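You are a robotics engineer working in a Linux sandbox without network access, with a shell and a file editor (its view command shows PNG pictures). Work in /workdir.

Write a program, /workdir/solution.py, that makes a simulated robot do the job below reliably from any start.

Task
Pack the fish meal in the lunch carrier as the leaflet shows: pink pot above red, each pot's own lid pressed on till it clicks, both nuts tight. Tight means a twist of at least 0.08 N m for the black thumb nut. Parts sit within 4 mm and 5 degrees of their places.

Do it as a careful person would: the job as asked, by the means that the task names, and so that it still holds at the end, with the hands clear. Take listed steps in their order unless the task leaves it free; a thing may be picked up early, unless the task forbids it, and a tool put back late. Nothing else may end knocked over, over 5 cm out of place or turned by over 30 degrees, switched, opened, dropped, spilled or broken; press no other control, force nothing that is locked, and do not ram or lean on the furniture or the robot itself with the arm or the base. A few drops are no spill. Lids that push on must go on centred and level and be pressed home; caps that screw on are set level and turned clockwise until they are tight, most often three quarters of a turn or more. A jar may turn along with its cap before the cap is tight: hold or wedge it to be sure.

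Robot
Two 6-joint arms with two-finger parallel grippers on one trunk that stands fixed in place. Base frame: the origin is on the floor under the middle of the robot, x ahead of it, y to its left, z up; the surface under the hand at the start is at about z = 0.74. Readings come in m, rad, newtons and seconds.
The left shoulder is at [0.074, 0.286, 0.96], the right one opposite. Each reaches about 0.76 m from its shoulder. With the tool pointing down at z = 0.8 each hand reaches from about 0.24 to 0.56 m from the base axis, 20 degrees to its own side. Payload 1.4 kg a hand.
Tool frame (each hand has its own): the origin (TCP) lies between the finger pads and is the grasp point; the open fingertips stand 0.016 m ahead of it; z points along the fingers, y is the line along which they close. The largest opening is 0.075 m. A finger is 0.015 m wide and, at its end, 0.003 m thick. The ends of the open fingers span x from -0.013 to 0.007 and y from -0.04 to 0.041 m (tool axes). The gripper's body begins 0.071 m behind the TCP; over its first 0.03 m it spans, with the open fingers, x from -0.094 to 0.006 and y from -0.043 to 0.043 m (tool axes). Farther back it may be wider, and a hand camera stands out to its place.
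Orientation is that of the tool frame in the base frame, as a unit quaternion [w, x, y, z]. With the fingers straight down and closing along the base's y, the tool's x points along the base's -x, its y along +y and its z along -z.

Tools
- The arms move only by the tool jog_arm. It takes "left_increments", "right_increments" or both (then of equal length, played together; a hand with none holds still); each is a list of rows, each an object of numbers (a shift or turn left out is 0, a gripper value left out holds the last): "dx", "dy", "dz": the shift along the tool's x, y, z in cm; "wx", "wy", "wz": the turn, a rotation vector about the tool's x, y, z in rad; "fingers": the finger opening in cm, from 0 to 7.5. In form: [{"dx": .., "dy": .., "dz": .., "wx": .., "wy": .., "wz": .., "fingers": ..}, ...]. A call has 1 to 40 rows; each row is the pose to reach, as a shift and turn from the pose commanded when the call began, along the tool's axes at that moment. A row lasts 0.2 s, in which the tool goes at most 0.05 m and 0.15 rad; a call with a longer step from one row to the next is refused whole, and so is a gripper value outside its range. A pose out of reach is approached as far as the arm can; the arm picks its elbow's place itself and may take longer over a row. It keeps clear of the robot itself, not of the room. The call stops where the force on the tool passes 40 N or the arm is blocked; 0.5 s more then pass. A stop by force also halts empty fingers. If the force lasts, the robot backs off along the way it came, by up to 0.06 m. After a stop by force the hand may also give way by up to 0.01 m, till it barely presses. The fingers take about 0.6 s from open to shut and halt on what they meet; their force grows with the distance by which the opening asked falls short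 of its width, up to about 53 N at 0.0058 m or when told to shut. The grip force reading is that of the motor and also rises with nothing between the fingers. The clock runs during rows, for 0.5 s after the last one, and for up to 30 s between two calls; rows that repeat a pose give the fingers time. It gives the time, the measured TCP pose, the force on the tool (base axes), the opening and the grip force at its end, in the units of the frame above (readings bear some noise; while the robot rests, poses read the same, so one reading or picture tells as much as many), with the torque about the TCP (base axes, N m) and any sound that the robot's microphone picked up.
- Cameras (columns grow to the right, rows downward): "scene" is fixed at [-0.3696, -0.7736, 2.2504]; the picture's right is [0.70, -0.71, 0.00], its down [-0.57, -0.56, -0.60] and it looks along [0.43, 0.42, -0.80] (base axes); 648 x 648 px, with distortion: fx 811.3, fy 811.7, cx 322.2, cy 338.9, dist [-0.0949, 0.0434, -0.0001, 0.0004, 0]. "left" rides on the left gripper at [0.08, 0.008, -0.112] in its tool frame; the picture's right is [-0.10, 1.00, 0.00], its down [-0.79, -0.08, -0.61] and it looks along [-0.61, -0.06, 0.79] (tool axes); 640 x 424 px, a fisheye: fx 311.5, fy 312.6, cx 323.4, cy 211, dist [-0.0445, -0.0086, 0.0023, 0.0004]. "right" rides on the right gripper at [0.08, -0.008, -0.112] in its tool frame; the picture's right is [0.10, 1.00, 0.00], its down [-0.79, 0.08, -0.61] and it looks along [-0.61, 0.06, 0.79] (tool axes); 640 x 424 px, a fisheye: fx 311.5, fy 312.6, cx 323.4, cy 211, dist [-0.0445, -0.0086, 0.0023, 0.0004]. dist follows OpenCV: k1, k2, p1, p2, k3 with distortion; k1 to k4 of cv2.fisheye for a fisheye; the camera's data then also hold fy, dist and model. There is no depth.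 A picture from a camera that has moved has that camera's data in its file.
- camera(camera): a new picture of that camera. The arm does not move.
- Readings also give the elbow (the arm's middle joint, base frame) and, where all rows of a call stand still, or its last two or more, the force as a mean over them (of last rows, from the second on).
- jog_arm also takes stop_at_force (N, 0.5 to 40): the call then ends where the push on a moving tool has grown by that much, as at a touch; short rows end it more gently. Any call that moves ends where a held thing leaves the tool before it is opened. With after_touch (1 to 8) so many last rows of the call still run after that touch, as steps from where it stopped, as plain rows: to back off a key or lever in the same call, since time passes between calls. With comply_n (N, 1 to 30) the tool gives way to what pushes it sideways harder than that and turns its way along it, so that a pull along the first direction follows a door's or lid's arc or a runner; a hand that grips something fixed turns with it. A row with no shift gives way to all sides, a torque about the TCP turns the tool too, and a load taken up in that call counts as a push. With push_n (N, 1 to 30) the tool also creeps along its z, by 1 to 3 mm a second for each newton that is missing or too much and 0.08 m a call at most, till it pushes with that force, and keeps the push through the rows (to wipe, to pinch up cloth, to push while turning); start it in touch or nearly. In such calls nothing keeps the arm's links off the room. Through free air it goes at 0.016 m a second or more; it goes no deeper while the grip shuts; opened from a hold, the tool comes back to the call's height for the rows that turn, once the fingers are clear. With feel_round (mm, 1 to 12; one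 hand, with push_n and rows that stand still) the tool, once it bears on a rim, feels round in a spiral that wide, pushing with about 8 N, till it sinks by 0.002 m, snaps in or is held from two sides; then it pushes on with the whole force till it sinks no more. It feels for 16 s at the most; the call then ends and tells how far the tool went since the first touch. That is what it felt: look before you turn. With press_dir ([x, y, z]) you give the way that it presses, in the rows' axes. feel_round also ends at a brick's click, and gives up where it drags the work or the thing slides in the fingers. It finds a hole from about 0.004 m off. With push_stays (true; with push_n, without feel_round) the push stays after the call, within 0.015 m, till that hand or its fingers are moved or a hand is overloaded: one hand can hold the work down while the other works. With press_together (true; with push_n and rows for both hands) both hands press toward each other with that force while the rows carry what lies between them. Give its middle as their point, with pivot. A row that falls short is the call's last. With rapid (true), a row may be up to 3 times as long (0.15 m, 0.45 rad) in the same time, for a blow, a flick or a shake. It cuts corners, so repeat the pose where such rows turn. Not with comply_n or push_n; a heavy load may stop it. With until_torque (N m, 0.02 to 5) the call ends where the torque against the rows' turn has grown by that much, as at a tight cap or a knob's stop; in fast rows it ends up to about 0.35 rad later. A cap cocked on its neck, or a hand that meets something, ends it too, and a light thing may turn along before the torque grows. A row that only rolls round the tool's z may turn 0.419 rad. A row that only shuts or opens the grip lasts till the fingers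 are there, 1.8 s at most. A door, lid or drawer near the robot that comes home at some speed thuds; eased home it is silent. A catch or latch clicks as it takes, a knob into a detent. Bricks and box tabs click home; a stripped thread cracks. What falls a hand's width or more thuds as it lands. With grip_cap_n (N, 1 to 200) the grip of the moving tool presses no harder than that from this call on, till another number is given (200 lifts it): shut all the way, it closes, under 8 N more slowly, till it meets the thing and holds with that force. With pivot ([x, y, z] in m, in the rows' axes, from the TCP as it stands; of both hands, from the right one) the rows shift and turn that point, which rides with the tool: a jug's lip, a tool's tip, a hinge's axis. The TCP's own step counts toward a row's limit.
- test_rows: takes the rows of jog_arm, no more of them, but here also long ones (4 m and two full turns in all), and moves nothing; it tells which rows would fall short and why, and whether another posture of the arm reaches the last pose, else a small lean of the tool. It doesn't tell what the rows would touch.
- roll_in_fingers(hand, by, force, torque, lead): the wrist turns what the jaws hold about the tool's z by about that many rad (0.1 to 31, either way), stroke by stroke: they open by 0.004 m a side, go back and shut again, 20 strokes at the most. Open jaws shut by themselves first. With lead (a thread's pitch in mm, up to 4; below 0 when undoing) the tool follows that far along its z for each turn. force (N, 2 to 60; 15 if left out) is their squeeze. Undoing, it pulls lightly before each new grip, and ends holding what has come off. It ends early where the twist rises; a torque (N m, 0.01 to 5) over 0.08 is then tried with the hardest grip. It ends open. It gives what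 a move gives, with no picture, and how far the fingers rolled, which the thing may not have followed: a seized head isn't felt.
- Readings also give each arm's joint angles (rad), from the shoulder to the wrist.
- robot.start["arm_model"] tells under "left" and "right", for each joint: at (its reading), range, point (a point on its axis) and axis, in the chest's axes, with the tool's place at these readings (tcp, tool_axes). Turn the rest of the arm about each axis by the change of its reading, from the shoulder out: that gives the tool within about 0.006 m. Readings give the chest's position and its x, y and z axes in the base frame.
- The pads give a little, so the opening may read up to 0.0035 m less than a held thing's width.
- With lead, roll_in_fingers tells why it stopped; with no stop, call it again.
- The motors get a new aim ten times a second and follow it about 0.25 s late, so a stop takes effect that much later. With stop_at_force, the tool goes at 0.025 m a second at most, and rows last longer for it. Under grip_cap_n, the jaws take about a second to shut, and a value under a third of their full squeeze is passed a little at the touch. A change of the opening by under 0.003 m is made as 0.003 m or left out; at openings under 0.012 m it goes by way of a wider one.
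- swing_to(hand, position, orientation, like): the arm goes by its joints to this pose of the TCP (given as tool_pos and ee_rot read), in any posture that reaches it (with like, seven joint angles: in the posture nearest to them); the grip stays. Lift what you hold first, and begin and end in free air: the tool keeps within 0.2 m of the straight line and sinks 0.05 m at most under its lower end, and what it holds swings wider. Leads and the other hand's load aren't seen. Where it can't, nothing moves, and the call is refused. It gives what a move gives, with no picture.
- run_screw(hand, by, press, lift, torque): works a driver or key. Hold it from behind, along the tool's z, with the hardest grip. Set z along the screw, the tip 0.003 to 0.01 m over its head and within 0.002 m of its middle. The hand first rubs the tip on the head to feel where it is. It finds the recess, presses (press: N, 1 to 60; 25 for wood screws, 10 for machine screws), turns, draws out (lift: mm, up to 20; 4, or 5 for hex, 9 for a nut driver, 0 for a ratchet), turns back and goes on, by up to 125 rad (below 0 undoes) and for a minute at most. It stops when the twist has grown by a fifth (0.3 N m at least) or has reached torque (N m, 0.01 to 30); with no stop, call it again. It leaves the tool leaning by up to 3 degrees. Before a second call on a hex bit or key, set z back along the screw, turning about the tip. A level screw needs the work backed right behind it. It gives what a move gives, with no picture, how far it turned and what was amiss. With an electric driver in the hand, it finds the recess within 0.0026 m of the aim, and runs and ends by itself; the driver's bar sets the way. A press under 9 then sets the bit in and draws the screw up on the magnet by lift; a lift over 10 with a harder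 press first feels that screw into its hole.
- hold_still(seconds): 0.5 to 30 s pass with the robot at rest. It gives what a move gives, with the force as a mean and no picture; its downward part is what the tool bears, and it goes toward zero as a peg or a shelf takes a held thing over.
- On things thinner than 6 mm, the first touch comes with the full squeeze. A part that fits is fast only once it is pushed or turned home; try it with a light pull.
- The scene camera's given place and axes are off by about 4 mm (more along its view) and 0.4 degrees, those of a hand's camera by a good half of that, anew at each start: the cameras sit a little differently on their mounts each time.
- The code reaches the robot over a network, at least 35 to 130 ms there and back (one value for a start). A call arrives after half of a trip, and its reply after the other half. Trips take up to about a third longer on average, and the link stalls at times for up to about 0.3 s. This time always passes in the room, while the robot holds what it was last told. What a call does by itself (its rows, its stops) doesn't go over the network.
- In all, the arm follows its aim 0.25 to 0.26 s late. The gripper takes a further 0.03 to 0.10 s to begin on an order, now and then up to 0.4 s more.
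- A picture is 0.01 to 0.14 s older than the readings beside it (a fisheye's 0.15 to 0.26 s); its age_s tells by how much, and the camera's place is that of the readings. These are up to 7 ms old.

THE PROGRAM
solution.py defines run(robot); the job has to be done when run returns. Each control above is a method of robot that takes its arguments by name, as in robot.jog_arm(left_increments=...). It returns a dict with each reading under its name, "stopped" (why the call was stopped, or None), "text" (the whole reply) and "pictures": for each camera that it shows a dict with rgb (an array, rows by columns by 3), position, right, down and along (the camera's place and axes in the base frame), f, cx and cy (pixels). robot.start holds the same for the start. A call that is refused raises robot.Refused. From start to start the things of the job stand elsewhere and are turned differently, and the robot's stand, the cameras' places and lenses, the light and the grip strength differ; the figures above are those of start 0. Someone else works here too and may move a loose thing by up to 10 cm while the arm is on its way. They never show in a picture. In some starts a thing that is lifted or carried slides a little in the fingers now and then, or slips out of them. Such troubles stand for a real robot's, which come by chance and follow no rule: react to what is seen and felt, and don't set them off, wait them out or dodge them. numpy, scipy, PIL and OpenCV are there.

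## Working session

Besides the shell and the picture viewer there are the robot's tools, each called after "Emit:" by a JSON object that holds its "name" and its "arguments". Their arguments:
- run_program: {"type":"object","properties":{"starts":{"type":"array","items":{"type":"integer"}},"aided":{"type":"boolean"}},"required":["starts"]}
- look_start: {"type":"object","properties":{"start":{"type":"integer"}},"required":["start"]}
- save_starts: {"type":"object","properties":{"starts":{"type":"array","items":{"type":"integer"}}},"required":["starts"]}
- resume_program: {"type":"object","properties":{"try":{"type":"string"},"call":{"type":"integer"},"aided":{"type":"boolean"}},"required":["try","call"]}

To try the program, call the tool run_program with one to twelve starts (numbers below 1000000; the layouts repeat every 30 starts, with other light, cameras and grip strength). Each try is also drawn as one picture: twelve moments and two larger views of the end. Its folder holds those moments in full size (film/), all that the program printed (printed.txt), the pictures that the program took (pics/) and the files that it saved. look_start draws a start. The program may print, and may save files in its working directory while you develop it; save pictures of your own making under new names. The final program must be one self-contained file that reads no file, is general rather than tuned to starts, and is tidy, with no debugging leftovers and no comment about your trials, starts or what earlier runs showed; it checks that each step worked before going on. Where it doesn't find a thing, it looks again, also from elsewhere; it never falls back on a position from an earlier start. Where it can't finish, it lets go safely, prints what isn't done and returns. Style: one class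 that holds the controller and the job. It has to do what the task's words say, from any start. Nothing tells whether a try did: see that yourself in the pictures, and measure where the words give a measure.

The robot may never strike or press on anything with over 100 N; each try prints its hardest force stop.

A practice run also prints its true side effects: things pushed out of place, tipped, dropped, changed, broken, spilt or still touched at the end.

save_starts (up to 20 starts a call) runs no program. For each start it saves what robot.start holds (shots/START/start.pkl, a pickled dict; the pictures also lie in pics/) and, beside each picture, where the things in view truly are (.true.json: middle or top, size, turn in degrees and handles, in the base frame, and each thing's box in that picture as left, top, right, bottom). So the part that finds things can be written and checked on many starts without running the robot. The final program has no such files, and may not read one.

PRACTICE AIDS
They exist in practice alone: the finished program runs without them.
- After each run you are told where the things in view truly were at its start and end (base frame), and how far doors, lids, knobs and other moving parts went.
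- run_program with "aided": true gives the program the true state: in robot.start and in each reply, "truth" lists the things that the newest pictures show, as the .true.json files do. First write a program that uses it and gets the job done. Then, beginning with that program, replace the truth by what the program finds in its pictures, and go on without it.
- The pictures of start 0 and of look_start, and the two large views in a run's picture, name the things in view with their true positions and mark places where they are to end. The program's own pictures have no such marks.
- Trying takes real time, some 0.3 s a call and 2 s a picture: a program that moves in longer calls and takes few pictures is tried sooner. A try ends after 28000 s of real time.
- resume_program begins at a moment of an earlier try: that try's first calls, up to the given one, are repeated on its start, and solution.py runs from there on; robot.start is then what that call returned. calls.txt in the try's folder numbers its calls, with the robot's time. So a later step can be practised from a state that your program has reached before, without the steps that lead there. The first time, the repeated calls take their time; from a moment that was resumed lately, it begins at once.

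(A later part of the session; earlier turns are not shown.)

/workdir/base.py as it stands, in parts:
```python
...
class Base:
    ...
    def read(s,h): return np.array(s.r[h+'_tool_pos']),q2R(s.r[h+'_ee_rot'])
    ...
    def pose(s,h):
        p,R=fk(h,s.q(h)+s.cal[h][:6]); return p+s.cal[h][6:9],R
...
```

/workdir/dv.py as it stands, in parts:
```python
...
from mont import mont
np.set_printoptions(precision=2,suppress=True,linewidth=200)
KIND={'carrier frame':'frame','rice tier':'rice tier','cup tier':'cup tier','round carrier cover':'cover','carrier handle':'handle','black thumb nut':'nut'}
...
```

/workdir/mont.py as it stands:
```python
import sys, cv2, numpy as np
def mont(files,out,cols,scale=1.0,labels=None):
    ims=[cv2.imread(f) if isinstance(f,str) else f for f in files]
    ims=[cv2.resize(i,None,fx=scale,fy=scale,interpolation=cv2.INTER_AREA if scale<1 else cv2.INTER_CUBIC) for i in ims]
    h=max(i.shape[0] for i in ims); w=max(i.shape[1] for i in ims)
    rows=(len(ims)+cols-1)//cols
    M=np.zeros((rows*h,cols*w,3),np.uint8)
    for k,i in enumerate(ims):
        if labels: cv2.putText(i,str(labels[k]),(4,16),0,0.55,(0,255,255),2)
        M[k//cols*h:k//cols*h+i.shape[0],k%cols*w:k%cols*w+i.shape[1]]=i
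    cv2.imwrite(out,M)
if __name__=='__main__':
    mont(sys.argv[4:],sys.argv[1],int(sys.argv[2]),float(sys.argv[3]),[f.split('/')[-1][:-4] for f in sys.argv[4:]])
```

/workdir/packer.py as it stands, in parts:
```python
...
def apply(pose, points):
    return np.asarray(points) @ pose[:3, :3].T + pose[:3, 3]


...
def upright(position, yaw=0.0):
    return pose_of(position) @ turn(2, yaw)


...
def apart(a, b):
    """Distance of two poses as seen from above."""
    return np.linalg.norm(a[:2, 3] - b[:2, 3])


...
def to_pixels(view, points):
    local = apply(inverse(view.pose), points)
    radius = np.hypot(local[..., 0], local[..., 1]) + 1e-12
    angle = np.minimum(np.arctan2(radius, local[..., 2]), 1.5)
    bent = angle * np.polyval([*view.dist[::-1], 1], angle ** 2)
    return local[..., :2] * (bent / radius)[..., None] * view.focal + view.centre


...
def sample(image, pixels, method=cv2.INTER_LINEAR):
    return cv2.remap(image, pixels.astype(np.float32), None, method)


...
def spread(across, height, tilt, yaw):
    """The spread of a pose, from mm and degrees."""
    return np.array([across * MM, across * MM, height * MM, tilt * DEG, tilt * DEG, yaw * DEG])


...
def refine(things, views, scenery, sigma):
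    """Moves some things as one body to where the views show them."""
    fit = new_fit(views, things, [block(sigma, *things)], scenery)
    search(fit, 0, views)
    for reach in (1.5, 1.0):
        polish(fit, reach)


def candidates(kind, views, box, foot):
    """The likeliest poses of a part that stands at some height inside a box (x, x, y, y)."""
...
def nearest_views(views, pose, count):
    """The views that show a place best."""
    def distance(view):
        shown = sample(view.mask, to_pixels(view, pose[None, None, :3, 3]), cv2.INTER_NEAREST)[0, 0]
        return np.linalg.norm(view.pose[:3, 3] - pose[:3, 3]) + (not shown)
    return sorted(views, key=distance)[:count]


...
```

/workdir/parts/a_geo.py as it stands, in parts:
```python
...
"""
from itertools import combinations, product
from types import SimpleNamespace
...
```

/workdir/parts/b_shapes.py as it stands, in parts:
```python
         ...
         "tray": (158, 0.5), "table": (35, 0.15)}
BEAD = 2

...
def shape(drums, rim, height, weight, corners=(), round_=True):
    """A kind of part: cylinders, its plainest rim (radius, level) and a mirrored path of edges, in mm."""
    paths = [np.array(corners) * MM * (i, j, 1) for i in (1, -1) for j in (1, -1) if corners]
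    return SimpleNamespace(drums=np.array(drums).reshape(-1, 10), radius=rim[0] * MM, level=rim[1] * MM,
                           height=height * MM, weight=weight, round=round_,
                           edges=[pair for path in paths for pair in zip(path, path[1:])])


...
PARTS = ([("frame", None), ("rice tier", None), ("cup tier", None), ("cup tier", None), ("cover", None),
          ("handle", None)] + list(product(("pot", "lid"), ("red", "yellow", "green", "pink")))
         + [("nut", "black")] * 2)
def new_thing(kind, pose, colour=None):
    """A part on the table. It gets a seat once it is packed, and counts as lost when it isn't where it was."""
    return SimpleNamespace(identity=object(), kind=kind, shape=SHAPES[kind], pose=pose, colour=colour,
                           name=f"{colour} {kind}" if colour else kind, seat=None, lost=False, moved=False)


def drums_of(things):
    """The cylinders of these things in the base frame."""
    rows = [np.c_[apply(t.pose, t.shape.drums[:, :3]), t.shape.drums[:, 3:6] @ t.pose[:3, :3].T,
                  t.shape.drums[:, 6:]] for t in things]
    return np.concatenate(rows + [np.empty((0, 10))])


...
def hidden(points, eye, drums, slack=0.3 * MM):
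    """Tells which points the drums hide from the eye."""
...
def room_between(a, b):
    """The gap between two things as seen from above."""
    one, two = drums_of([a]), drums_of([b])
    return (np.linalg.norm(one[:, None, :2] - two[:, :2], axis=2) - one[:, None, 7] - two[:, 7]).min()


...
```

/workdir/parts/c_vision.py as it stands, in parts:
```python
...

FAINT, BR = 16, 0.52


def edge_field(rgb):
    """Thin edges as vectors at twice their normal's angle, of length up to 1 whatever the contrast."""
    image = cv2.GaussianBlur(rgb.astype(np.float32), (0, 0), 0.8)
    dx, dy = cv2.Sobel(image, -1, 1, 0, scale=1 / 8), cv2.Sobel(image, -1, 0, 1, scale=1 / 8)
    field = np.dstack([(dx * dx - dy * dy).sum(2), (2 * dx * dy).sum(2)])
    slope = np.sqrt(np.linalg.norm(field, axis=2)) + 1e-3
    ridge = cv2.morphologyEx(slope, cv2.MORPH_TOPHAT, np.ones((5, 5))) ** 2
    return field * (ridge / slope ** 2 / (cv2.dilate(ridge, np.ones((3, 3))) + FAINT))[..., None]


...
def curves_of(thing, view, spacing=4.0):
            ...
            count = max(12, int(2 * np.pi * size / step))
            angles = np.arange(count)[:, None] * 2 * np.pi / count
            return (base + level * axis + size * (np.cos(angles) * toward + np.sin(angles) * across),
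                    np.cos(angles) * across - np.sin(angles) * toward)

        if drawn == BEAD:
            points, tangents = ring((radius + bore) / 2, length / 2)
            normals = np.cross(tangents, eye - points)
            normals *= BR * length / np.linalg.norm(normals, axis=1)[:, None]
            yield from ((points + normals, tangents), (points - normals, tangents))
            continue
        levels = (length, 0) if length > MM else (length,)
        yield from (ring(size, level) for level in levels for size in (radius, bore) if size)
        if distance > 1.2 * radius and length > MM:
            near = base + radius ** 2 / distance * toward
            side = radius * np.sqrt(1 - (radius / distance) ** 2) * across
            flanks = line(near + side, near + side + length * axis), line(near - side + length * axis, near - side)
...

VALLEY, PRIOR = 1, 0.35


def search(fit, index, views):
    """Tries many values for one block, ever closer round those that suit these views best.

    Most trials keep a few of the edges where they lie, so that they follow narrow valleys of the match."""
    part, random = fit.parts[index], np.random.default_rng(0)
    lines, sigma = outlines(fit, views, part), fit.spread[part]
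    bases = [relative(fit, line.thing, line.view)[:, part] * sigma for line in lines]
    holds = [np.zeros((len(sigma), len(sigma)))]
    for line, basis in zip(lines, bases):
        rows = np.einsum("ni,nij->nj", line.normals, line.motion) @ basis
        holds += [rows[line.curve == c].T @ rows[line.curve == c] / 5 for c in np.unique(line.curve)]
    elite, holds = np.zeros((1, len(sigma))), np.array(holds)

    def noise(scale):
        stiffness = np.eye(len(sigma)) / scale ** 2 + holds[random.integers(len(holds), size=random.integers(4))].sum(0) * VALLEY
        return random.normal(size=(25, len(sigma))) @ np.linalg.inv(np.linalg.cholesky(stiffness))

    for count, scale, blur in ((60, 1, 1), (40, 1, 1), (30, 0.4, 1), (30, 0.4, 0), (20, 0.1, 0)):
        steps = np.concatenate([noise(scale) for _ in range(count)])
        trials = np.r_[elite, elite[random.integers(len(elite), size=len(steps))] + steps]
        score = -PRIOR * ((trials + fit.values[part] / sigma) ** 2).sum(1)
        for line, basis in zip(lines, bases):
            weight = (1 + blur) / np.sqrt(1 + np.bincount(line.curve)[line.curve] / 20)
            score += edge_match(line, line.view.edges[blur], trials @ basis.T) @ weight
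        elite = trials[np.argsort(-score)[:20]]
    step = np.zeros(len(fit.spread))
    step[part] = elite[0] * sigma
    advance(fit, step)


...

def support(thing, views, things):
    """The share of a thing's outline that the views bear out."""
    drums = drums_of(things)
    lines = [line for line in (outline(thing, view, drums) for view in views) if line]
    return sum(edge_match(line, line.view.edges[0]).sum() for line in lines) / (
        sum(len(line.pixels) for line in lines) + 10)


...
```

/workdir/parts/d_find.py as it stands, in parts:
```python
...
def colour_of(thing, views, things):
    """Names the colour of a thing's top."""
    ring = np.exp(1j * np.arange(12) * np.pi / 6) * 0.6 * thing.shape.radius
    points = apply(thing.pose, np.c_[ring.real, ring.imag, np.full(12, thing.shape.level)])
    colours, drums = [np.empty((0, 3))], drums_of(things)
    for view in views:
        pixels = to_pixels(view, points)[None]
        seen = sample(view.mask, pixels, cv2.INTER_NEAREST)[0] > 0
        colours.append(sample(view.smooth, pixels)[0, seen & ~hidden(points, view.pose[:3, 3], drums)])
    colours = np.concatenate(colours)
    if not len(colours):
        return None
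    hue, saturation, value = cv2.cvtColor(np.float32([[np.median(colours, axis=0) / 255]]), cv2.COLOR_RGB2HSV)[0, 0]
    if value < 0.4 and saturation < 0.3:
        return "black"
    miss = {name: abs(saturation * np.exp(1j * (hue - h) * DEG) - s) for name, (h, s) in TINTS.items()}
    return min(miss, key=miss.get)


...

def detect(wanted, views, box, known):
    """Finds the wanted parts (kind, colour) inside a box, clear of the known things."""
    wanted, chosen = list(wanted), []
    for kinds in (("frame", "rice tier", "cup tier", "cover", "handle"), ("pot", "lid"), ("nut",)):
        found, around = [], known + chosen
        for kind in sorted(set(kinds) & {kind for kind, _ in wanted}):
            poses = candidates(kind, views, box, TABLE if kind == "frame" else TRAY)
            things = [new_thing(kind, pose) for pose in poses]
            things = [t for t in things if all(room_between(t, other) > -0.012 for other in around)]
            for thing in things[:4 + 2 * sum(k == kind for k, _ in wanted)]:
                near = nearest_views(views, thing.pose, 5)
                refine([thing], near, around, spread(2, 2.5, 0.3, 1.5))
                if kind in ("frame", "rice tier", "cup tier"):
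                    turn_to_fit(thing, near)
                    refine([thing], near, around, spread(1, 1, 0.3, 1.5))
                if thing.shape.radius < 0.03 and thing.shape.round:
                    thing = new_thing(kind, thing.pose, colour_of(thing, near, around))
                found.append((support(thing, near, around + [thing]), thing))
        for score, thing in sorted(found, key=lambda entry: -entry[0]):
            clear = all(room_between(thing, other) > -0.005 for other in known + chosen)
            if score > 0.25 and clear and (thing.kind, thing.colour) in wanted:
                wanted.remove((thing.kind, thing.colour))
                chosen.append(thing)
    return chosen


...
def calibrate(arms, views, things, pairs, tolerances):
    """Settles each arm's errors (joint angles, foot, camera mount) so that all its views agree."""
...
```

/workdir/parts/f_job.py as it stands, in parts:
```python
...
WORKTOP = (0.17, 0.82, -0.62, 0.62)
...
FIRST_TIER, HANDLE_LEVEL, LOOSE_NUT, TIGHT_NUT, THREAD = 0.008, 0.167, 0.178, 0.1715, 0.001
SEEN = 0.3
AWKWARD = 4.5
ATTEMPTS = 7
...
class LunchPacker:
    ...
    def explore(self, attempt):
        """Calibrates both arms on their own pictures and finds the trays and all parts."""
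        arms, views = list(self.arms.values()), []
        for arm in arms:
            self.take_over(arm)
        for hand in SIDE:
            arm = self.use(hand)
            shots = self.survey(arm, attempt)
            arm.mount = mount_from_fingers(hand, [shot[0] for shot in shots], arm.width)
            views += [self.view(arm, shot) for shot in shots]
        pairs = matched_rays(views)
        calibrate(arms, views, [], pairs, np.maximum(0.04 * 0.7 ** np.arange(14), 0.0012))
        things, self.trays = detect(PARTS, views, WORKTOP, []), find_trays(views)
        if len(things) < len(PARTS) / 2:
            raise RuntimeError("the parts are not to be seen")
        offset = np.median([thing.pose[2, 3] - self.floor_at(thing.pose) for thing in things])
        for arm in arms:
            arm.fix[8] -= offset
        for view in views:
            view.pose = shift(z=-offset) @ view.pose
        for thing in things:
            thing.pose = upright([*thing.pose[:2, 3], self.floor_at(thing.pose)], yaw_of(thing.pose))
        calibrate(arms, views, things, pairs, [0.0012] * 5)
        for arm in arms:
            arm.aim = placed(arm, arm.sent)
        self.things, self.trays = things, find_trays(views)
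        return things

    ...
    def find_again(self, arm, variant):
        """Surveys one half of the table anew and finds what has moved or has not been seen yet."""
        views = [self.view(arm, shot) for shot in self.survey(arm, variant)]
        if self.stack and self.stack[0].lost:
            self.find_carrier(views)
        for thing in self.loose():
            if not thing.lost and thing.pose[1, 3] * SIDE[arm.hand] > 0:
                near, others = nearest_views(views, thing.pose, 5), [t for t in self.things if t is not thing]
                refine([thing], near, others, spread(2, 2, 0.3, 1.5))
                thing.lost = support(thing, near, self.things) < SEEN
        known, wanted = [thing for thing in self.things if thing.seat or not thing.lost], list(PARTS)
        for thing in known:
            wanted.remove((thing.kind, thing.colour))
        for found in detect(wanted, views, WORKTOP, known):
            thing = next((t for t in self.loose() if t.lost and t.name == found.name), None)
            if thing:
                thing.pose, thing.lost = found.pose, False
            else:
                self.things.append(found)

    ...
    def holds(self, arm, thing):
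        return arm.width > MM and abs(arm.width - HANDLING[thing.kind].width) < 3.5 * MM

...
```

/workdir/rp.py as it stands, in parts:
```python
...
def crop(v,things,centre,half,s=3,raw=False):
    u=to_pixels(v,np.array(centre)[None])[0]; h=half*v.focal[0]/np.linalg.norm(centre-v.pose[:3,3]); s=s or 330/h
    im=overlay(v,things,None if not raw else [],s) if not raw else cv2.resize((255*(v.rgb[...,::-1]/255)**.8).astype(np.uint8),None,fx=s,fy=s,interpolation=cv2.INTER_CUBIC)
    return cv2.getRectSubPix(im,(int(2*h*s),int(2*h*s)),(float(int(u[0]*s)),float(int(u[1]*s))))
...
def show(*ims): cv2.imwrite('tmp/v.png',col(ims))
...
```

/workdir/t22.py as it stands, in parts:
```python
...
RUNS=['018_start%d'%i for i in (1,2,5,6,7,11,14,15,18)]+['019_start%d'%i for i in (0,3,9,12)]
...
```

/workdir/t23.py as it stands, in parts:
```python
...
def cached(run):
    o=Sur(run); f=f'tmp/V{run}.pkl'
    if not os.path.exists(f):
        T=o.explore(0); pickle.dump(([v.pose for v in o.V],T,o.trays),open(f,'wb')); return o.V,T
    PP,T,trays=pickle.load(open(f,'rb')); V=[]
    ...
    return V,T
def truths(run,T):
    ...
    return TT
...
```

```bash
cd /workdir; cat rp.py mock.py; cat t22.py t23.py; ls runs; df -h . | tail -1; free -m
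```

```text
"""offline replay of logged looks"""
import glob,devrun
from dv import *
from devrun import records
import functools
@functools.lru_cache(8)
def looks(run): return {r['shots'][0][1]:r for r in records(run) if r['kind']=='look'}
@functools.lru_cache(8)
def files(run): return [f for f in sorted(glob.glob(f'runs/{run}/pics/*.png'),key=lambda f:int(f.split('/')[-1].split('_')[0])) if not f.split('/')[-1].startswith('000')]
class Off(LunchPacker):
    def __init__(s,run,k,after=False):
        s.r=r=looks(run)[k]; s.__dict__.update(pickle.loads(r['after' if after else 'state'])); s.run=run; s.views=[]
        for t in s.things: t.shape=SHAPES[t.kind]
        s.arm=s.arms[r['hand']]; s.target=None if r['target'] is None else s.things[r['target']]; s.T=[t for sh in r['shots'] for t in sh[5]]
    def shoot(s,arm):
        h,n,pic,q,hands,T=[x for x in s.r['shots'] if x[0]==arm.hand][0]
        return {**pic,'rgb':cv2.imread(files(s.run)[n-1])[...,::-1].copy()},q,hands
    def view(s,arm,shot=None):
        v=super().view(arm,shot); s.views.append(v); return v
    def go(s): s.sup=s.look(s.arm,s.target); return s
def crop(v,things,centre,half,s=3,raw=False):
    u=to_pixels(v,np.array(centre)[None])[0]; h=half*v.focal[0]/np.linalg.norm(centre-v.pose[:3,3]); s=s or 330/h
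    im=overlay(v,things,None if not raw else [],s) if not raw else cv2.resize((255*(v.rgb[...,::-1]/255)**.8).astype(np.uint8),None,fx=s,fy=s,interpolation=cv2.INTER_CUBIC)
    return cv2.getRectSubPix(im,(int(2*h*s),int(2*h*s)),(float(int(u[0]*s)),float(int(u[1]*s))))
def row(ims):
    H=max(i.shape[0] for i in ims); return np.concatenate([np.pad(i,((0,H-i.shape[0]),(0,2),(0,0))) for i in ims],1)
def col(ims):
    W=max(i.shape[1] for i in ims); return np.concatenate([np.pad(i,((0,2),(0,W-i.shape[1]),(0,0))) for i in ims],0)
def show(*ims): cv2.imwrite('tmp/v.png',col(ims))
def plane(v,pose,z,xr,yr,s=5000,grid=.01,gam=.8,thing=None):
    X,Y=np.meshgrid(np.arange(*xr,1/s),np.arange(*yr,1/s)); uv=to_pixels(v,apply(pose,np.dstack([X,Y,0*X+z])))
    im=sample(v.rgb[...,::-1].copy(),uv,cv2.INTER_CUBIC); im=(255*(im/255)**gam).astype(np.uint8)
    for x in np.arange(np.ceil(xr[0]/grid),xr[1]/grid)*grid:
        u=int(round((x-xr[0])*s)); im[::8,u:u+1]=(0,255,255); cv2.putText(im,'%d'%round(x*1e3),(u+1,im.shape[0]-3),0,0.35,(0,255,255))
    for y in np.arange(np.ceil(yr[0]/grid),yr[1]/grid)*grid:
        u=int(round((y-yr[0])*s)); im[u:u+1,::8]=(0,255,255); cv2.putText(im,'%d'%round(y*1e3),(1,u-2),0,0.35,(0,255,255))
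    return im
"""kinematic mock: checks planner and flow on the true layouts (dev)"""
import sys,time,pickle,vis
from dv import *
import packer as P
class Robot:
    class Refused(Exception): pass
    def __init__(s,start):
        s.start=pickle.load(open(f'shots/{start}/start.pkl','rb')); s.cmd={h:pose_of(s.start[h+'_tool_pos'],Rotation.from_quat(np.roll(s.start[h+'_ee_rot'],-1)).as_matrix()) for h in SIDE}; s.w={h:.075 for h in SIDE}; s.t=0; s.n=0; s.path=[]
    def rep(s,text=''):
        r={'stopped':None,'text':text}; s.n+=1
        for h in SIDE: r[h+'_tool_pos']=s.cmd[h][:3,3]; r[h+'_ee_rot']=np.roll(Rotation.from_matrix(s.cmd[h][:3,:3]).as_quat(),1); r[h+'_gripper_width']=s.w[h]
        return r
    def swing_to(s,hand,position,orientation): s.cmd[hand]=pose_of(position,Rotation.from_quat(np.roll(orientation,-1)).as_matrix()); return s.rep()
    def test_rows(s,**k):
        assert len(list(k.values())[0])<=40; return {'text':'every row is in reach'}
    def jog_arm(s,grip_cap_n=None,**k):
        (key,rows),=k.items(); h=key.split('_')[0]; assert 0<len(rows)<=40; o=last=s.cmd[h]
        for r in rows:
            p=o@pose_of([r[a]/100 for a in('dx','dy','dz')],Rotation.from_rotvec([r[a] for a in('wx','wy','wz')]).as_matrix())
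            assert np.linalg.norm(p[:3,3]-last[:3,3])<.05 and np.linalg.norm(rotvec(p@inverse(last)))<.15,'long row'
            last=p; s.path.append((h,p))
            if 'fingers' in r: s.w[h]=max(r['fingers']/100,s.expect)
        s.cmd[h]=last; s.t+=.2*len(rows)+.6; return s.rep('snap' if s.snap else '')
    expect=0; snap=False
P.JOINT_STIFFNESS[:]=1e9
class M(LunchPacker):
    def explore(s,attempt):
        for h in SIDE: s.survey(s.use(h),0)
        s.things=[from_truth(t) for t in vis.truth(s.st) if known(t)]
        y=[t for t in s.things if t.kind=='frame'][0].pose[1,3]
        s.trays=TR.get(s.st) or [np.float32([[.24,y+k*.16],[.58,y+k*.16],[.58,y+k*.45],[.24,y+k*.45]]) for k in(1,-1)]
        return True
    def shoot(s,arm): return None
    def look(s,arm,target=None):
        s.looks+=1
        if arm.held: arm.held.pose=s.tool(arm)@arm.grasp
        if s.stack: s.restack()
        s.snaps.append((arm.hand,s.tool(arm),arm.width,pickle.dumps([(t.kind,t.pose) for t in s.things]),arm.held and arm.held.kind,target and target.kind,len(s.stack)))
        return 1
    def set_fingers(s,arm,o,squeeze=200):
        s.robot.expect=0
        if o==0 and s.tgt: s.robot.expect=HANDLING[s.tgt.kind].width
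        super().set_fingers(arm,o,squeeze)
    def pick(s,arm,thing,grip):
        s.tgt=thing; super().pick(arm,thing,grip); s.tgt=None
    def press_lid(s,a,lid):
        s.robot.snap=True; r=super().press_lid(a,lid); s.robot.snap=False; return r
    def tighten_nut(s,a,nut):
        s.tgt=nut
        try: super().tighten_nut(a,nut)
        except RuntimeError as e:
            if 'tight' not in str(e): raise
        s.move(s.active,shift(z=.035)@s.active.aim); s.tgt=None; return True
    def plan_strokes(s,nut):
        r=super().plan_strokes(nut); a=s.arms[r[0]]; D=drums_of([t for t in s.things if t is not nut]); PP=[upright(nut.pose[:3,3],h)@grip_at(.003,r[1]) for h in r[2]]
        print('  strokes',np.round(nut.pose[:2,3],2),r[0],round(r[1]/DEG),np.round(r[2][[0,-1]]/DEG),'room %.0f slack %.2f'%(1e3*min(clearance(p,hand_points(.033),D) for p in PP),min(slack(a,shift(z=.03)@p) for p in PP))); return r
    def insert(s,arm,seat):
        super().insert(arm,seat); s.move(arm,s.over(arm,seat,0))
    def let_go(s,arm):
        if arm.held.kind=='frame' or not s.inserting: s.move(arm,shift(z=.008)@arm.aim)
        return super().let_go(arm)
    inserting=True; tgt=None; looks=0
    def set_down(s,arm,seat):
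        s.inserting=False; super().set_down(arm,seat); s.inserting=True
    def plan(s,arm,thing,seats,obs):
        t0=time.time(); p=super().plan(arm,thing,seats,obs); how=HANDLING[thing.kind]
        if p:
            D=np.r_[drums_of([t for t in obs if t is not thing]),rims_of(s.trays)]; g=seat_pose(p.seat)@p.grip; hd=lambda T:np.arctan2(-T[0,1],T[1,1])/DEG
            msg='cost %.1f pitch %3.0f hd %4.0f -> %4.0f  room %.0f %.0f slack %.2f %.2f'%(p.cost,np.arcsin(p.pose[2,0])/-DEG,hd(p.pose),hd(g),clearance(p.pose,hand_points(how.opening),D)*1e3,clearance(g,hand_points(how.parting),D)*1e3,slack(arm,p.pose),slack(arm,g))
        else: msg='none'
        if VERB or thing.kind=='nut' and (not p or p.cost>3): print('  %-11s %5s'%(thing.name,arm.hand),np.round(thing.pose[:2,3],2),'' if seats[0].base or thing.kind=='frame' else 'FETCH',msg,'%.1fs'%(time.time()-t0))
        return p
    def travel(s,arm,goal):
        n=len(s.robot.path); super().travel(arm,goal); pts=hand_points(arm.width)
        if arm.held: pts=np.r_[pts,apply(arm.grasp,foot_points(arm.held))]
        D=drums_of([t for t in s.things if t is not arm.held]); c=[clearance(p,pts,D) for h,p in s.robot.path[n:]]; sl=min(slack(arm,p) for h,p in s.robot.path[n:]); o=min(np.linalg.norm(p[:3,3]-s.robot.cmd[s.other(arm).hand][:3,3]) for h,p in s.robot.path[n:])
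        if min(c)<.005 and s.things or sl<.05 or o<.18: print('   travel',arm.hand,arm.held and arm.held.name,'room %.0f at %d/%d slack %.2f other %.2f'%(min(c)*1e3,np.argmin(c),len(c),sl,o),np.round(goal[:3,3],2))
try: TR=pickle.load(open('tmp/trays.pkl','rb'))
except: TR={}
VERB=len(sys.argv)==2
if __name__=='__main__':
  for st in map(int,sys.argv[1:]):
    t0=time.time(); r=Robot(st); m=M(r); m.st=st; m.snaps=[]; print('start',st); m.work(); print('  calls',r.n,'sim',round(r.t),'looks',m.looks,'cpu',round(time.time()-t0))
    if VERB: pickle.dump(m.snaps,open('tmp/snaps.pkl','wb'))
"""replays explore() on logged survey pictures"""
from rp import *
import packer as P,sys,t6,vis
def shots_of(run):
    if run.startswith('018'):
        s=int(run.split('start')[1]); out=[]
        for h,p,q,r in t6.load(s): out.append((h,(p,q,[(forward(g,q)[0] if g==h else t6.quat(r[g+'_tool_pos'],r[g+'_ee_rot']),.0752) for g in SIDE])))
        return out
    S=[r['shot'] for r in records(run) if r['kind']=='shot'][:16]
    return [(h,({**pic,'rgb':cv2.imread(files(run)[n-1])[...,::-1].copy()},q,hands)) for h,n,pic,q,hands,T in S]
class Sur(LunchPacker):
    def __init__(s,run):
        s.S=shots_of(run); s.arms={h:SimpleNamespace(hand=h,fix=np.zeros(15),mount=camera_mount(h),width=.0752,sent=np.ones(6)) for h in SIDE}; s.things=[]; s.stack=[]; s.V=[]
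    def take_over(s,a): pass
    def use(s,h): return s.arms[h]
    def survey(s,arm,v): return [x for h,x in s.S if h==arm.hand]
    def view(s,arm,shot): s.V.append(super().view(arm,shot)); return s.V[-1]
RUNS=['018_start%d'%i for i in (1,2,5,6,7,11,14,15,18)]+['019_start%d'%i for i in (0,3,9,12)]
if __name__=='__main__':
    sup0=P.support
    for run in sys.argv[1:] or RUNS:
        st=int(run.split('start')[1]); log=[]
        def sup(t,v,th):
            r=sup0(t,v,th); log.append((round(float(r),2),t)); return r
        P.support=sup; t0=time.time(); o=Sur(run); T=o.explore(0); P.support=sup0
        took=sorted((sc,t.name) for sc,t in log if t in T); rej=sorted(((sc,t.name) for sc,t in log if (t.kind,t.colour) in PARTS and all(room_between(t,u)>-.005 for u in T)),reverse=True)
        print(run,'%.0fs'%(time.time()-t0),'low',took[:3],'rejected',rej[:2]); t6.compare(T,st,True)
        if len(T)<16: print('   missing',[(u.name,np.round(u.pose[:3,3],3)) for u in map(from_truth,filter(known,vis.truth(st))) if min(apart(u.pose,t.pose) for t in T)>.025])
        sys.stdout.flush()
"""cached survey views; rank of the true places among the candidates"""
from t22 import *
import os
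def cached(run):
    o=Sur(run); f=f'tmp/V{run}.pkl'
    if not os.path.exists(f):
        T=o.explore(0); pickle.dump(([v.pose for v in o.V],T,o.trays),open(f,'wb')); return o.V,T
    PP,T,trays=pickle.load(open(f,'rb')); V=[]
    for (h,(p,q,hands)),pose in zip(o.S,PP): V.append(new_view(p,forward(h,q)[0]@camera_mount(h),hands)); V[-1].pose=pose
    return V,T
def truths(run,T):
    TT=[from_truth(t) for t in vis.truth(int(run.split('start')[1])) if known(t)]
    a=np.array([complex(*t.pose[:2,3]) for t in T]); b=np.array([complex(*min(TT,key=lambda u:apart(u.pose,t.pose)).pose[:2,3]) for t in T]); k=((a-a.mean())*np.conj(b-b.mean())).sum()/(abs(b-b.mean())**2).sum()
    for u in TT: z=a.mean()+k*(complex(*u.pose[:2,3])-b.mean()); u.pose[:2,3]=z.real,z.imag
    return TT
if __name__=='__main__':
  for run in sys.argv[1:] or RUNS:
    V,T=cached(run); TT=truths(run,T); out=[]
    for kind in SHAPES:
        C=candidates(kind,V,WORKTOP,TABLE if kind=='frame' else TRAY)
        for u in TT:
            if u.kind==kind:
                small=u.shape.radius<.03 and u.shape.round
                CC=[c for c in C if not small or all(room_between(new_thing(kind,c),w)>-.012 for w in TT if w.kind not in (('nut',) if kind=='nut' else ('nut','pot','lid')))]
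                r=[i for i,c in enumerate(CC) if apart(c,u.pose)<.007]; n=sum(w.kind==kind for w in TT)
                if not r or r[0]>=n+1: out.append((u.name,r[:1],np.round(u.pose[:2,3],2)))
    print(run,out,flush=True)
002_start1
003_start0
004_start0
005_start0
005_start12
006_start12
007_start12
008_start12
009_start12
010_start12
011_start12
012_start12
013_start0
013_start12
014_start12
015_start12
016_start12
017_start12
018_start0
018_start1
018_start11
018_start12
018_start14
018_start15
018_start18
018_start2
018_start5
018_start6
018_start7
018_start9
019_start0
019_start12
019_start3
019_start9
/dev/vda        252G  2.9G   79G   4% /
               total        used        free      shared  buff/cache   available
Mem:            3984         334        3337          13         541        3650
Swap:              0           0           0
```

```bash
cd /workdir; python3 - <<'E'
import re
def sub(f,a,b,n=1):
    s=open(f).read(); assert s.count(a)>=1,(f,a); open(f,'w').write(s.replace(a,b))
c='parts/c_vision.py'
sub(c,'FAINT, BR = 16, 0.52\n\n\n','')
sub(c,'+ FAINT))','+ 16))')
sub(c,'normals *= BR * length','normals *= 0.52 * length')
sub(c,'VALLEY, PRIOR = 1, 0.35\n\n\n','')
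sub(c,'''        stiffness = np.eye(len(sigma)) / scale ** 2 + holds[random.integers(len(holds), size=random.integers(4))].sum(0) * VALLEY
''','''        kept = random.integers(len(holds), size=random.integers(4))
        stiffness = np.eye(len(sigma)) / scale ** 2 + holds[kept].sum(0)
''')
sub(c,'score = -PRIOR *','score = -0.35 *')
d='parts/d_find.py'
sub(d,'* 0.6 * thing.shape.radius','* 0.6 * min(thing.shape.radius, 0.025)')
sub(d,'''                if thing.shape.radius < 0.03 and thing.shape.round:
                    thing = new_thing(kind, thing.pose, colour_of(thing, near, around))
''','''                colour = colour_of(thing, near, around)
                if kind in ("pot", "lid", "nut"):
                    thing = new_thing(kind, thing.pose, colour)
                elif "tier" in kind:
                    thing = new_thing("rice tier" if colour in FISH else "cup tier", thing.pose)
''')
sub(d,'score > 0.25 and','score > SEEN and')
sub('parts/b_shapes.py','BEAD = 2','FISH = ("red", "yellow")\nBEAD = 2')
sub(c,'def support(thing','SEEN = 0.24\n\n\ndef support(thing')
f='parts/f_job.py'
sub(f,'SEEN = 0.3\n','')
sub(f,'''        calibrate(arms, views, things, pairs, [0.0012] * 5)
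''','''        calibrate(arms, views, things, pairs, [0.0012] * 5)
        things += detect(missing(things), views, WORKTOP, things)
''')
sub(f,'''        known, wanted = [thing for thing in self.things if thing.seat or not thing.lost], list(PARTS)
        for thing in known:
            wanted.remove((thing.kind, thing.colour))
        for found in detect(wanted, views, WORKTOP, known):
''','''        known = [thing for thing in self.things if thing.seat or not thing.lost]
        for found in detect(missing(known), views, WORKTOP, known):
''')
sub(d,'def detect(wanted','''def missing(things):
    """The parts (kind, colour) that are not among these things."""
    return list((Counter(PARTS) - Counter((thing.kind, thing.colour) for thing in things)).elements())


def detect(wanted''')
sub('parts/a_geo.py','from itertools','from collections import Counter\nfrom itertools')
E
sh build.sh; cat t6.py | sed -n 1,40p; (OMP_NUM_THREADS=1 python3 t22.py 018_start1 018_start2 018_start5 018_start6 018_start7 018_start11 > tmp/o1 2>&1 &  OMP_NUM_THREADS=1 python3 t22.py 018_start14 018_start15 018_start18 019_start0 019_start3 019_start9 019_start12 > tmp/o2 2>&1; wait); cat tmp/o1 tmp/o2
```

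```text
from dv import *
import glob,json,sys,vis
BOX=(0.17,0.82,-0.62,0.62)
def quat(p,q): return pose_of(p,Rotation.from_quat(np.roll(q,-1)).as_matrix())
def load(s):
    L=pickle.load(open(f'runs/018_start{s}/log.pkl','rb')); F=sorted(glob.glob(f'runs/018_start{s}/pics/*_[lr]*.png'))[2:]; S=[]
    for n,k,rep in L:
        if 't' in rep: r=rep
        if n=='camera':
            p=dict(rep['pic']); p['rgb']=cv2.imread(F[len(S)])[...,::-1].copy(); h=k['camera']
            tool=pose_of(p['position'],Rotation.from_matrix(np.array([p['right'],p['down'],p['along']]).T).as_matrix())@inverse(camera_mount(h))
            S.append((h,p,backward(h,tool),r))
    return S
def calibrate(V,things,pairs,cal,mount,rounds):
    B=[]
    for h in SIDE:
        M=[]
        for v in V:
            if v.hand==h:
                T,tw=forward(h,v.q+cal[h][:6]); M.append((v,np.c_[tw,np.eye(6)[:,:3],about(T[:3,3])@np.kron(np.eye(2),T[:3,:3])]))
        B.append((np.r_[np.array([.5,.4,.5,3,2.5,3])*DEG,.01,.01,.005,spread(.5,.5,.25,.25)],M))
    B+=[(np.array([.1,.1,.12,.17,.14,.12])*DEG,[(v,forward(v.hand,v.q)[1])]) for v in V]
    for t in things: t.pose=upright([*t.pose[:2,3],TABLE if t.kind=='frame' else TRAY-.0005],yaw_of(t.pose))
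    B+=[block(spread(5,1.5,.3,3),t) for t in things]
    A=Adjustment(V,things,B); A.values[:30]=np.r_[cal['left'],cal['right']]; A.values[30:30+6*len(V)]=np.concatenate([v.n for v in V])
    for tol in rounds:
        A.settle(1.5,[epipolar_equations(*p,tol) for p in pairs])
        for h,s in zip(SIDE,A.slices): cal[h]=A.values[s].copy()
        for v,s in zip(V,A.slices[2:]):
            c=cal[v.hand]; v.n=A.values[s].copy(); v.pose=shift(*c[6:9])@forward(v.hand,v.q+c[:6]+v.n)[0]@screw(c[9:])@mount[v.hand]
def compare(T,s,full=False):
    TT=[from_truth(t) for t in vis.truth(s) if known(t)]; E=[]
    for t in T:
        c=[u for u in TT if u.name==t.name]
        if not c: continue
        u=min(c,key=lambda u:apart(u.pose,t.pose)); E.append((t,u))
    ok=[(t,u) for t,u in E if apart(t.pose,u.pose)<0.03]; bad=[t.name for t,u in E if apart(t.pose,u.pose)>=0.03]
    a=np.array([complex(*t.pose[:2,3]) for t,u in ok]); b=np.array([complex(*u.pose[:2,3]) for t,u in ok]); k=((a-a.mean())*np.conj(b-b.mean())).sum()/(abs(b-b.mean())**2).sum()
    r=abs((a-a.mean())-k/abs(k)*(b-b.mean()))*1e3; dz=np.array([t.pose[2,3]-u.pose[2,3] for t,u in ok])*1e3; dy=[wrap(yaw_of(t.pose)-yaw_of(u.pose)-np.angle(k),np.pi)/DEG for t,u in ok if not t.shape.round]
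    print('  n',len(T),'bad',bad,'shift',np.round((a.mean()-b.mean())*1e3,1),'rot %.2f scale %.3f'%(np.angle(k)/DEG,abs(k)),'res %.1f/%.1f'%(r.mean(),r.max()),'dz %.1f %.1f %.1f'%(dz.min(),dz.mean(),dz.max()),'yaw',np.round(dy,1))
018_start1 27s low [(0.34, 'black nut'), (0.34, 'frame'), (0.36, 'rice tier')] rejected [(0.17, 'handle'), (0.13, 'handle')]
  n 16 bad [] shift (-8-7j) rot -0.35 scale 1.003 res 1.0/2.0 dz -0.9 -0.0 0.9 yaw [-0.  -0.4 -0.4 -0.4  0. ]
     []
018_start2 27s low [(0.33, 'black nut'), (0.35, 'frame'), (0.35, 'rice tier')] rejected [(0.22, 'handle'), (0.19, 'handle')]
  n 15 bad [] shift (6.2+1.7j) rot -0.10 scale 1.003 res 0.9/1.7 dz -1.2 -0.0 1.2 yaw [-0.3 -0.2 -0.3 -0.4 -0.2]
     []
   missing [('green lid', array([ 0.51, -0.3 ,  0.74]))]
018_start5 28s low [(0.32, 'black nut'), (0.34, 'black nut'), (0.39, 'rice tier')] rejected [(0.21, 'handle'), (0.21, 'handle')]
  n 16 bad [] shift (-11.6-3.2j) rot -0.16 scale 1.002 res 0.6/1.0 dz -1.5 -0.1 0.9 yaw [-0.2 -0.1 -0.4  0.  -0.1]
     []
018_start6 31s low [(0.34, 'rice tier'), (0.37, 'cup tier'), (0.39, 'black nut')] rejected [(0.17, 'cover'), (0.16, 'handle')]
  n 16 bad [] shift (-2.5-4.7j) rot -0.17 scale 1.004 res 1.1/2.6 dz -2.5 -0.2 1.6 yaw [-0.4  0.1 -0.3 -0.4  0.1]
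     [('rice tier', 2.6, 0.0), ('red pot', 1.4, -2.5)]
018_start7 26s low [(0.31, 'rice tier'), (0.33, 'black nut'), (0.33, 'black nut')] rejected [(0.22, 'black nut'), (0.21, 'handle')]
  n 16 bad [] shift (-4.7-0.1j) rot 0.00 scale 1.001 res 0.6/1.7 dz -1.7 -0.1 1.2 yaw [0.2 0.2 0.1 0.3 0.2]
     []
018_start11 25s low [(0.34, 'black nut'), (0.36, 'black nut'), (0.36, 'rice tier')] rejected [(0.26, 'handle'), (0.25, 'handle')]
  n 16 bad [] shift (9.5-1.4j) rot 0.03 scale 1.001 res 0.5/0.8 dz -1.8 -0.0 1.4 yaw [ 0.4  0.1 -0.   0.4  0. ]
     []
018_start14 28s low [(0.38, 'cup tier'), (0.38, 'rice tier'), (0.4, 'black nut')] rejected [(0.16, 'black nut'), (0.13, 'handle')]
  n 16 bad [] shift (3.5-0.8j) rot 0.14 scale 1.004 res 1.3/2.5 dz -2.5 -0.1 1.1 yaw [-0.8 -0.1 -0.2 -0.4 -0.3]
     [('cup tier', 2.5, 1.1), ('yellow pot', 1.3, -2.5)]
018_start15 28s low [(0.36, 'rice tier'), (0.37, 'frame'), (0.4, 'black nut')] rejected [(0.21, 'black nut'), (0.19, 'black nut')]
  n 16 bad [] shift (-6.9+3.4j) rot 0.25 scale 1.002 res 0.9/2.0 dz -2.5 -0.2 0.9 yaw [ 0.1 -0.2 -0.3  0.2 -0.6]
     [('yellow pot', 1.4, -2.5)]
018_start18 26s low [(0.35, 'black nut'), (0.36, 'rice tier'), (0.38, 'frame')] rejected [(0.2, 'handle'), (0.2, 'handle')]
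  n 16 bad [] shift (7.2-1.7j) rot 0.04 scale 1.003 res 0.7/1.4 dz -1.3 -0.0 1.1 yaw [ 0.   0.3  0.2 -0.   0.2]
     []
019_start0 27s low [(0.35, 'rice tier'), (0.38, 'frame'), (0.39, 'cup tier')] rejected [(0.19, 'handle'), (0.19, 'black nut')]
  n 16 bad [] shift (1.3-5.9j) rot -0.49 scale 1.003 res 0.9/1.6 dz -1.4 -0.0 1.1 yaw [ 0.3  0.2 -0.  -0.   0. ]
     []
019_start3 30s low [(0.27, 'frame'), (0.33, 'rice tier'), (0.37, 'cup tier')] rejected [(0.19, 'black nut'), (0.18, 'black nut')]
  n 16 bad [] shift (-10.2-0.8j) rot 0.05 scale 1.004 res 1.3/2.9 dz -1.8 -0.1 0.9 yaw [-0.2 -0.2 -0.2 -0.2  2.3]
     [('frame', 2.9, -1.8)]
019_start9 25s low [(0.33, 'frame'), (0.35, 'black nut'), (0.35, 'rice tier')] rejected [(0.24, 'black nut'), (0.18, 'handle')]
  n 16 bad [] shift (8.3-5.5j) rot -0.25 scale 1.004 res 1.0/1.9 dz -1.6 -0.1 1.4 yaw [-0.   0.3  0.3  0.3 -0.6]
     []
019_start12 25s low [(0.33, 'frame'), (0.34, 'black nut'), (0.34, 'black nut')] rejected [(0.22, 'black nut'), (0.19, 'handle')]
  n 16 bad [] shift (-13.4-3.4j) rot -0.40 scale 1.002 res 0.6/1.8 dz -2.5 -0.0 1.1 yaw [-0.  -0.  -0.2 -0.3  0.1]
     [('yellow pot', 1.4, -2.5)]
```

```bash
cd /workdir; cat > t27.py <<'E'
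from t23 import *
run=sys.argv[1]; V,T=cached(run); TT=truths(run,T)
u=[u for u in TT if u.name==sys.argv[2]][0]; known_=[t for t in T if apart(t.pose,u.pose)>.02]
C=candidates(u.kind,V,WORKTOP,TRAY); th=[new_thing(u.kind,c) for c in C]; th=[t for t in th if all(room_between(t,o)>-.012 for o in known_)]
print([(i,round(apart(t.pose,u.pose)*1e3)) for i,t in enumerate(th) if apart(t.pose,u.pose)<.02])
t=min(th,key=lambda t:apart(t.pose,u.pose)); near=nearest_views(V,t.pose,5); refine([t],near,known_,spread(2,2.5,.3,1.5))
print(t.pose[:3,3],u.pose[:3,3],colour_of(t,near,known_),support(t,near,known_+[t]),[round(room_between(t,o)*1e3) for o in known_])
show(row([crop(v,[t]+known_,t.pose[:3,3],.07,0) [::2,::2] for v in near]),row([crop(v,[t],t.pose[:3,3],.07,0,True)[::2,::2] for v in near]))
E
python3 t27.py 018_start2 "green lid"
```

```text
[(0, 1)]
[ 0.52 -0.3   0.74] [ 0.52 -0.3   0.74] tray 0.6065176264571148 [466, 98, 599, 452, 180, 594, 26, 32, 79, 45, 32, 202, 66, 44, 115]
```

View /workdir/tmp/v.png

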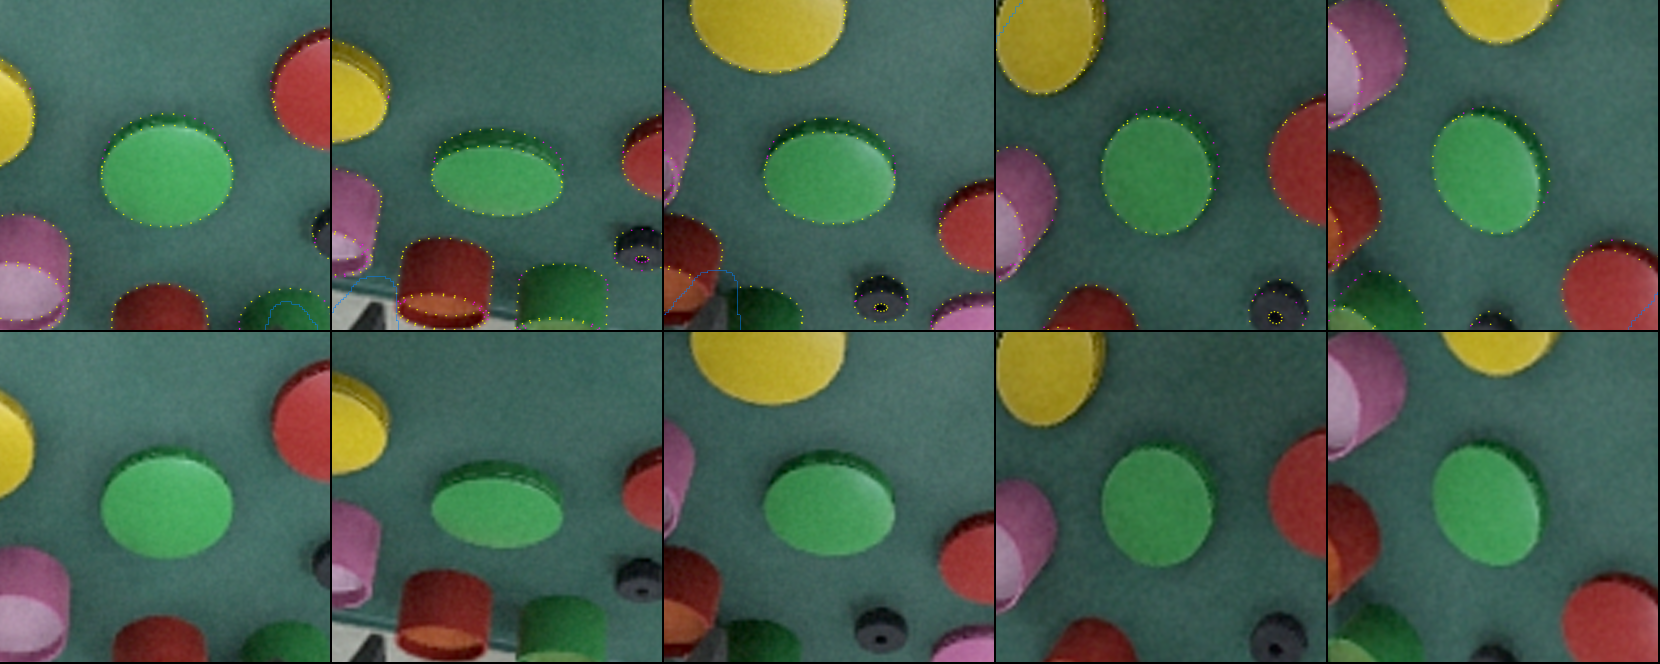

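```bash
cd /workdir; cat > t28.py <<'E'
from t23 import *
import collections
def hsv(thing,views,things):
    ring = np.exp(1j * np.arange(12) * np.pi / 6) * 0.6 * min(thing.shape.radius,.025)
    points = apply(thing.pose, np.c_[ring.real, ring.imag, np.full(12, thing.shape.level)])
    colours, drums = [np.empty((0, 3))], drums_of(things)
    for view in views:
        pixels = to_pixels(view, points)[None]
        seen = sample(view.mask, pixels, cv2.INTER_NEAREST)[0] > 0
        colours.append(sample(view.smooth, pixels)[0, seen & ~hidden(points, view.pose[:3, 3], drums)])
    m=np.median(np.concatenate(colours),axis=0); return m,cv2.cvtColor(np.float32([[m / 255]]), cv2.COLOR_RGB2HSV)[0, 0]
S=collections.defaultdict(list)
for run in RUNS:
    V,T=cached(run); TT=truths(run,T)
    for u in TT:
        if u.kind in('frame','handle','cover'): continue
        S[u.name].append(hsv(u,nearest_views(V,u.pose,5),[t for t in TT if t is not u]))
    for side in (1,-1):
        for k in range(200):
            p=upright([np.random.uniform(.3,.5),side*np.random.uniform(.2,.4),.744]); u=new_thing('lid',p)
            if all(room_between(u,t)>.0 for t in TT):
                c=hsv(u,nearest_views(V,u.pose,5),TT); S['tray' if c[1][0]>90 else 'table'].append(c); break
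for k,v in sorted(S.items()):
    H=np.array([b for a,b in v]); H[:,0]=(H[:,0]+60)%360-60
    print('%-11s'%k,'h',np.round(np.percentile(H[:,0],[0,50,100])),'s',np.round(np.percentile(H[:,1],[0,50,100]),2),'v',np.round(np.percentile(H[:,2],[0,50,100]),2))
E
sed -i 's/precision=2/precision=2/' dv.py; python3 t28.py
```

```text
black nut   h [  6. 215. 265.] s [0.01 0.06 0.19] v [0.14 0.18 0.29]
cup tier    h [-26.  42. 281.] s [0.01 0.07 0.19] v [0.24 0.3  0.55]
green lid   h [118. 127. 134.] s [0.58 0.6  0.65] v [0.45 0.52 0.63]
green pot   h [ 81.  90. 105.] s [0.52 0.57 0.62] v [0.29 0.34 0.46]
pink lid    h [-39. -26. -18.] s [0.45 0.5  0.53] v [0.66 0.76 0.92]
pink pot    h [-45. -20.  -9.] s [0.23 0.31 0.37] v [0.5  0.57 0.67]
red lid     h [0. 2. 4.] s [0.71 0.76 0.81] v [0.56 0.62 0.75]
red pot     h [13. 16. 17.] s [0.8  0.84 0.87] v [0.41 0.47 0.59]
rice tier   h [15. 18. 21.] s [0.62 0.68 0.76] v [0.42 0.49 0.66]
table       h [35. 38. 47.] s [0.12 0.21 0.26] v [0.46 0.59 0.79]
tray        h [121. 153. 169.] s [0.19 0.33 0.4 ] v [0.27 0.32 0.43]
yellow lid  h [44. 47. 51.] s [0.78 0.86 0.91] v [0.65 0.78 0.98]
yellow pot  h [36. 41. 46.] s [0.77 0.79 0.81] v [0.4  0.54 0.64]
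```

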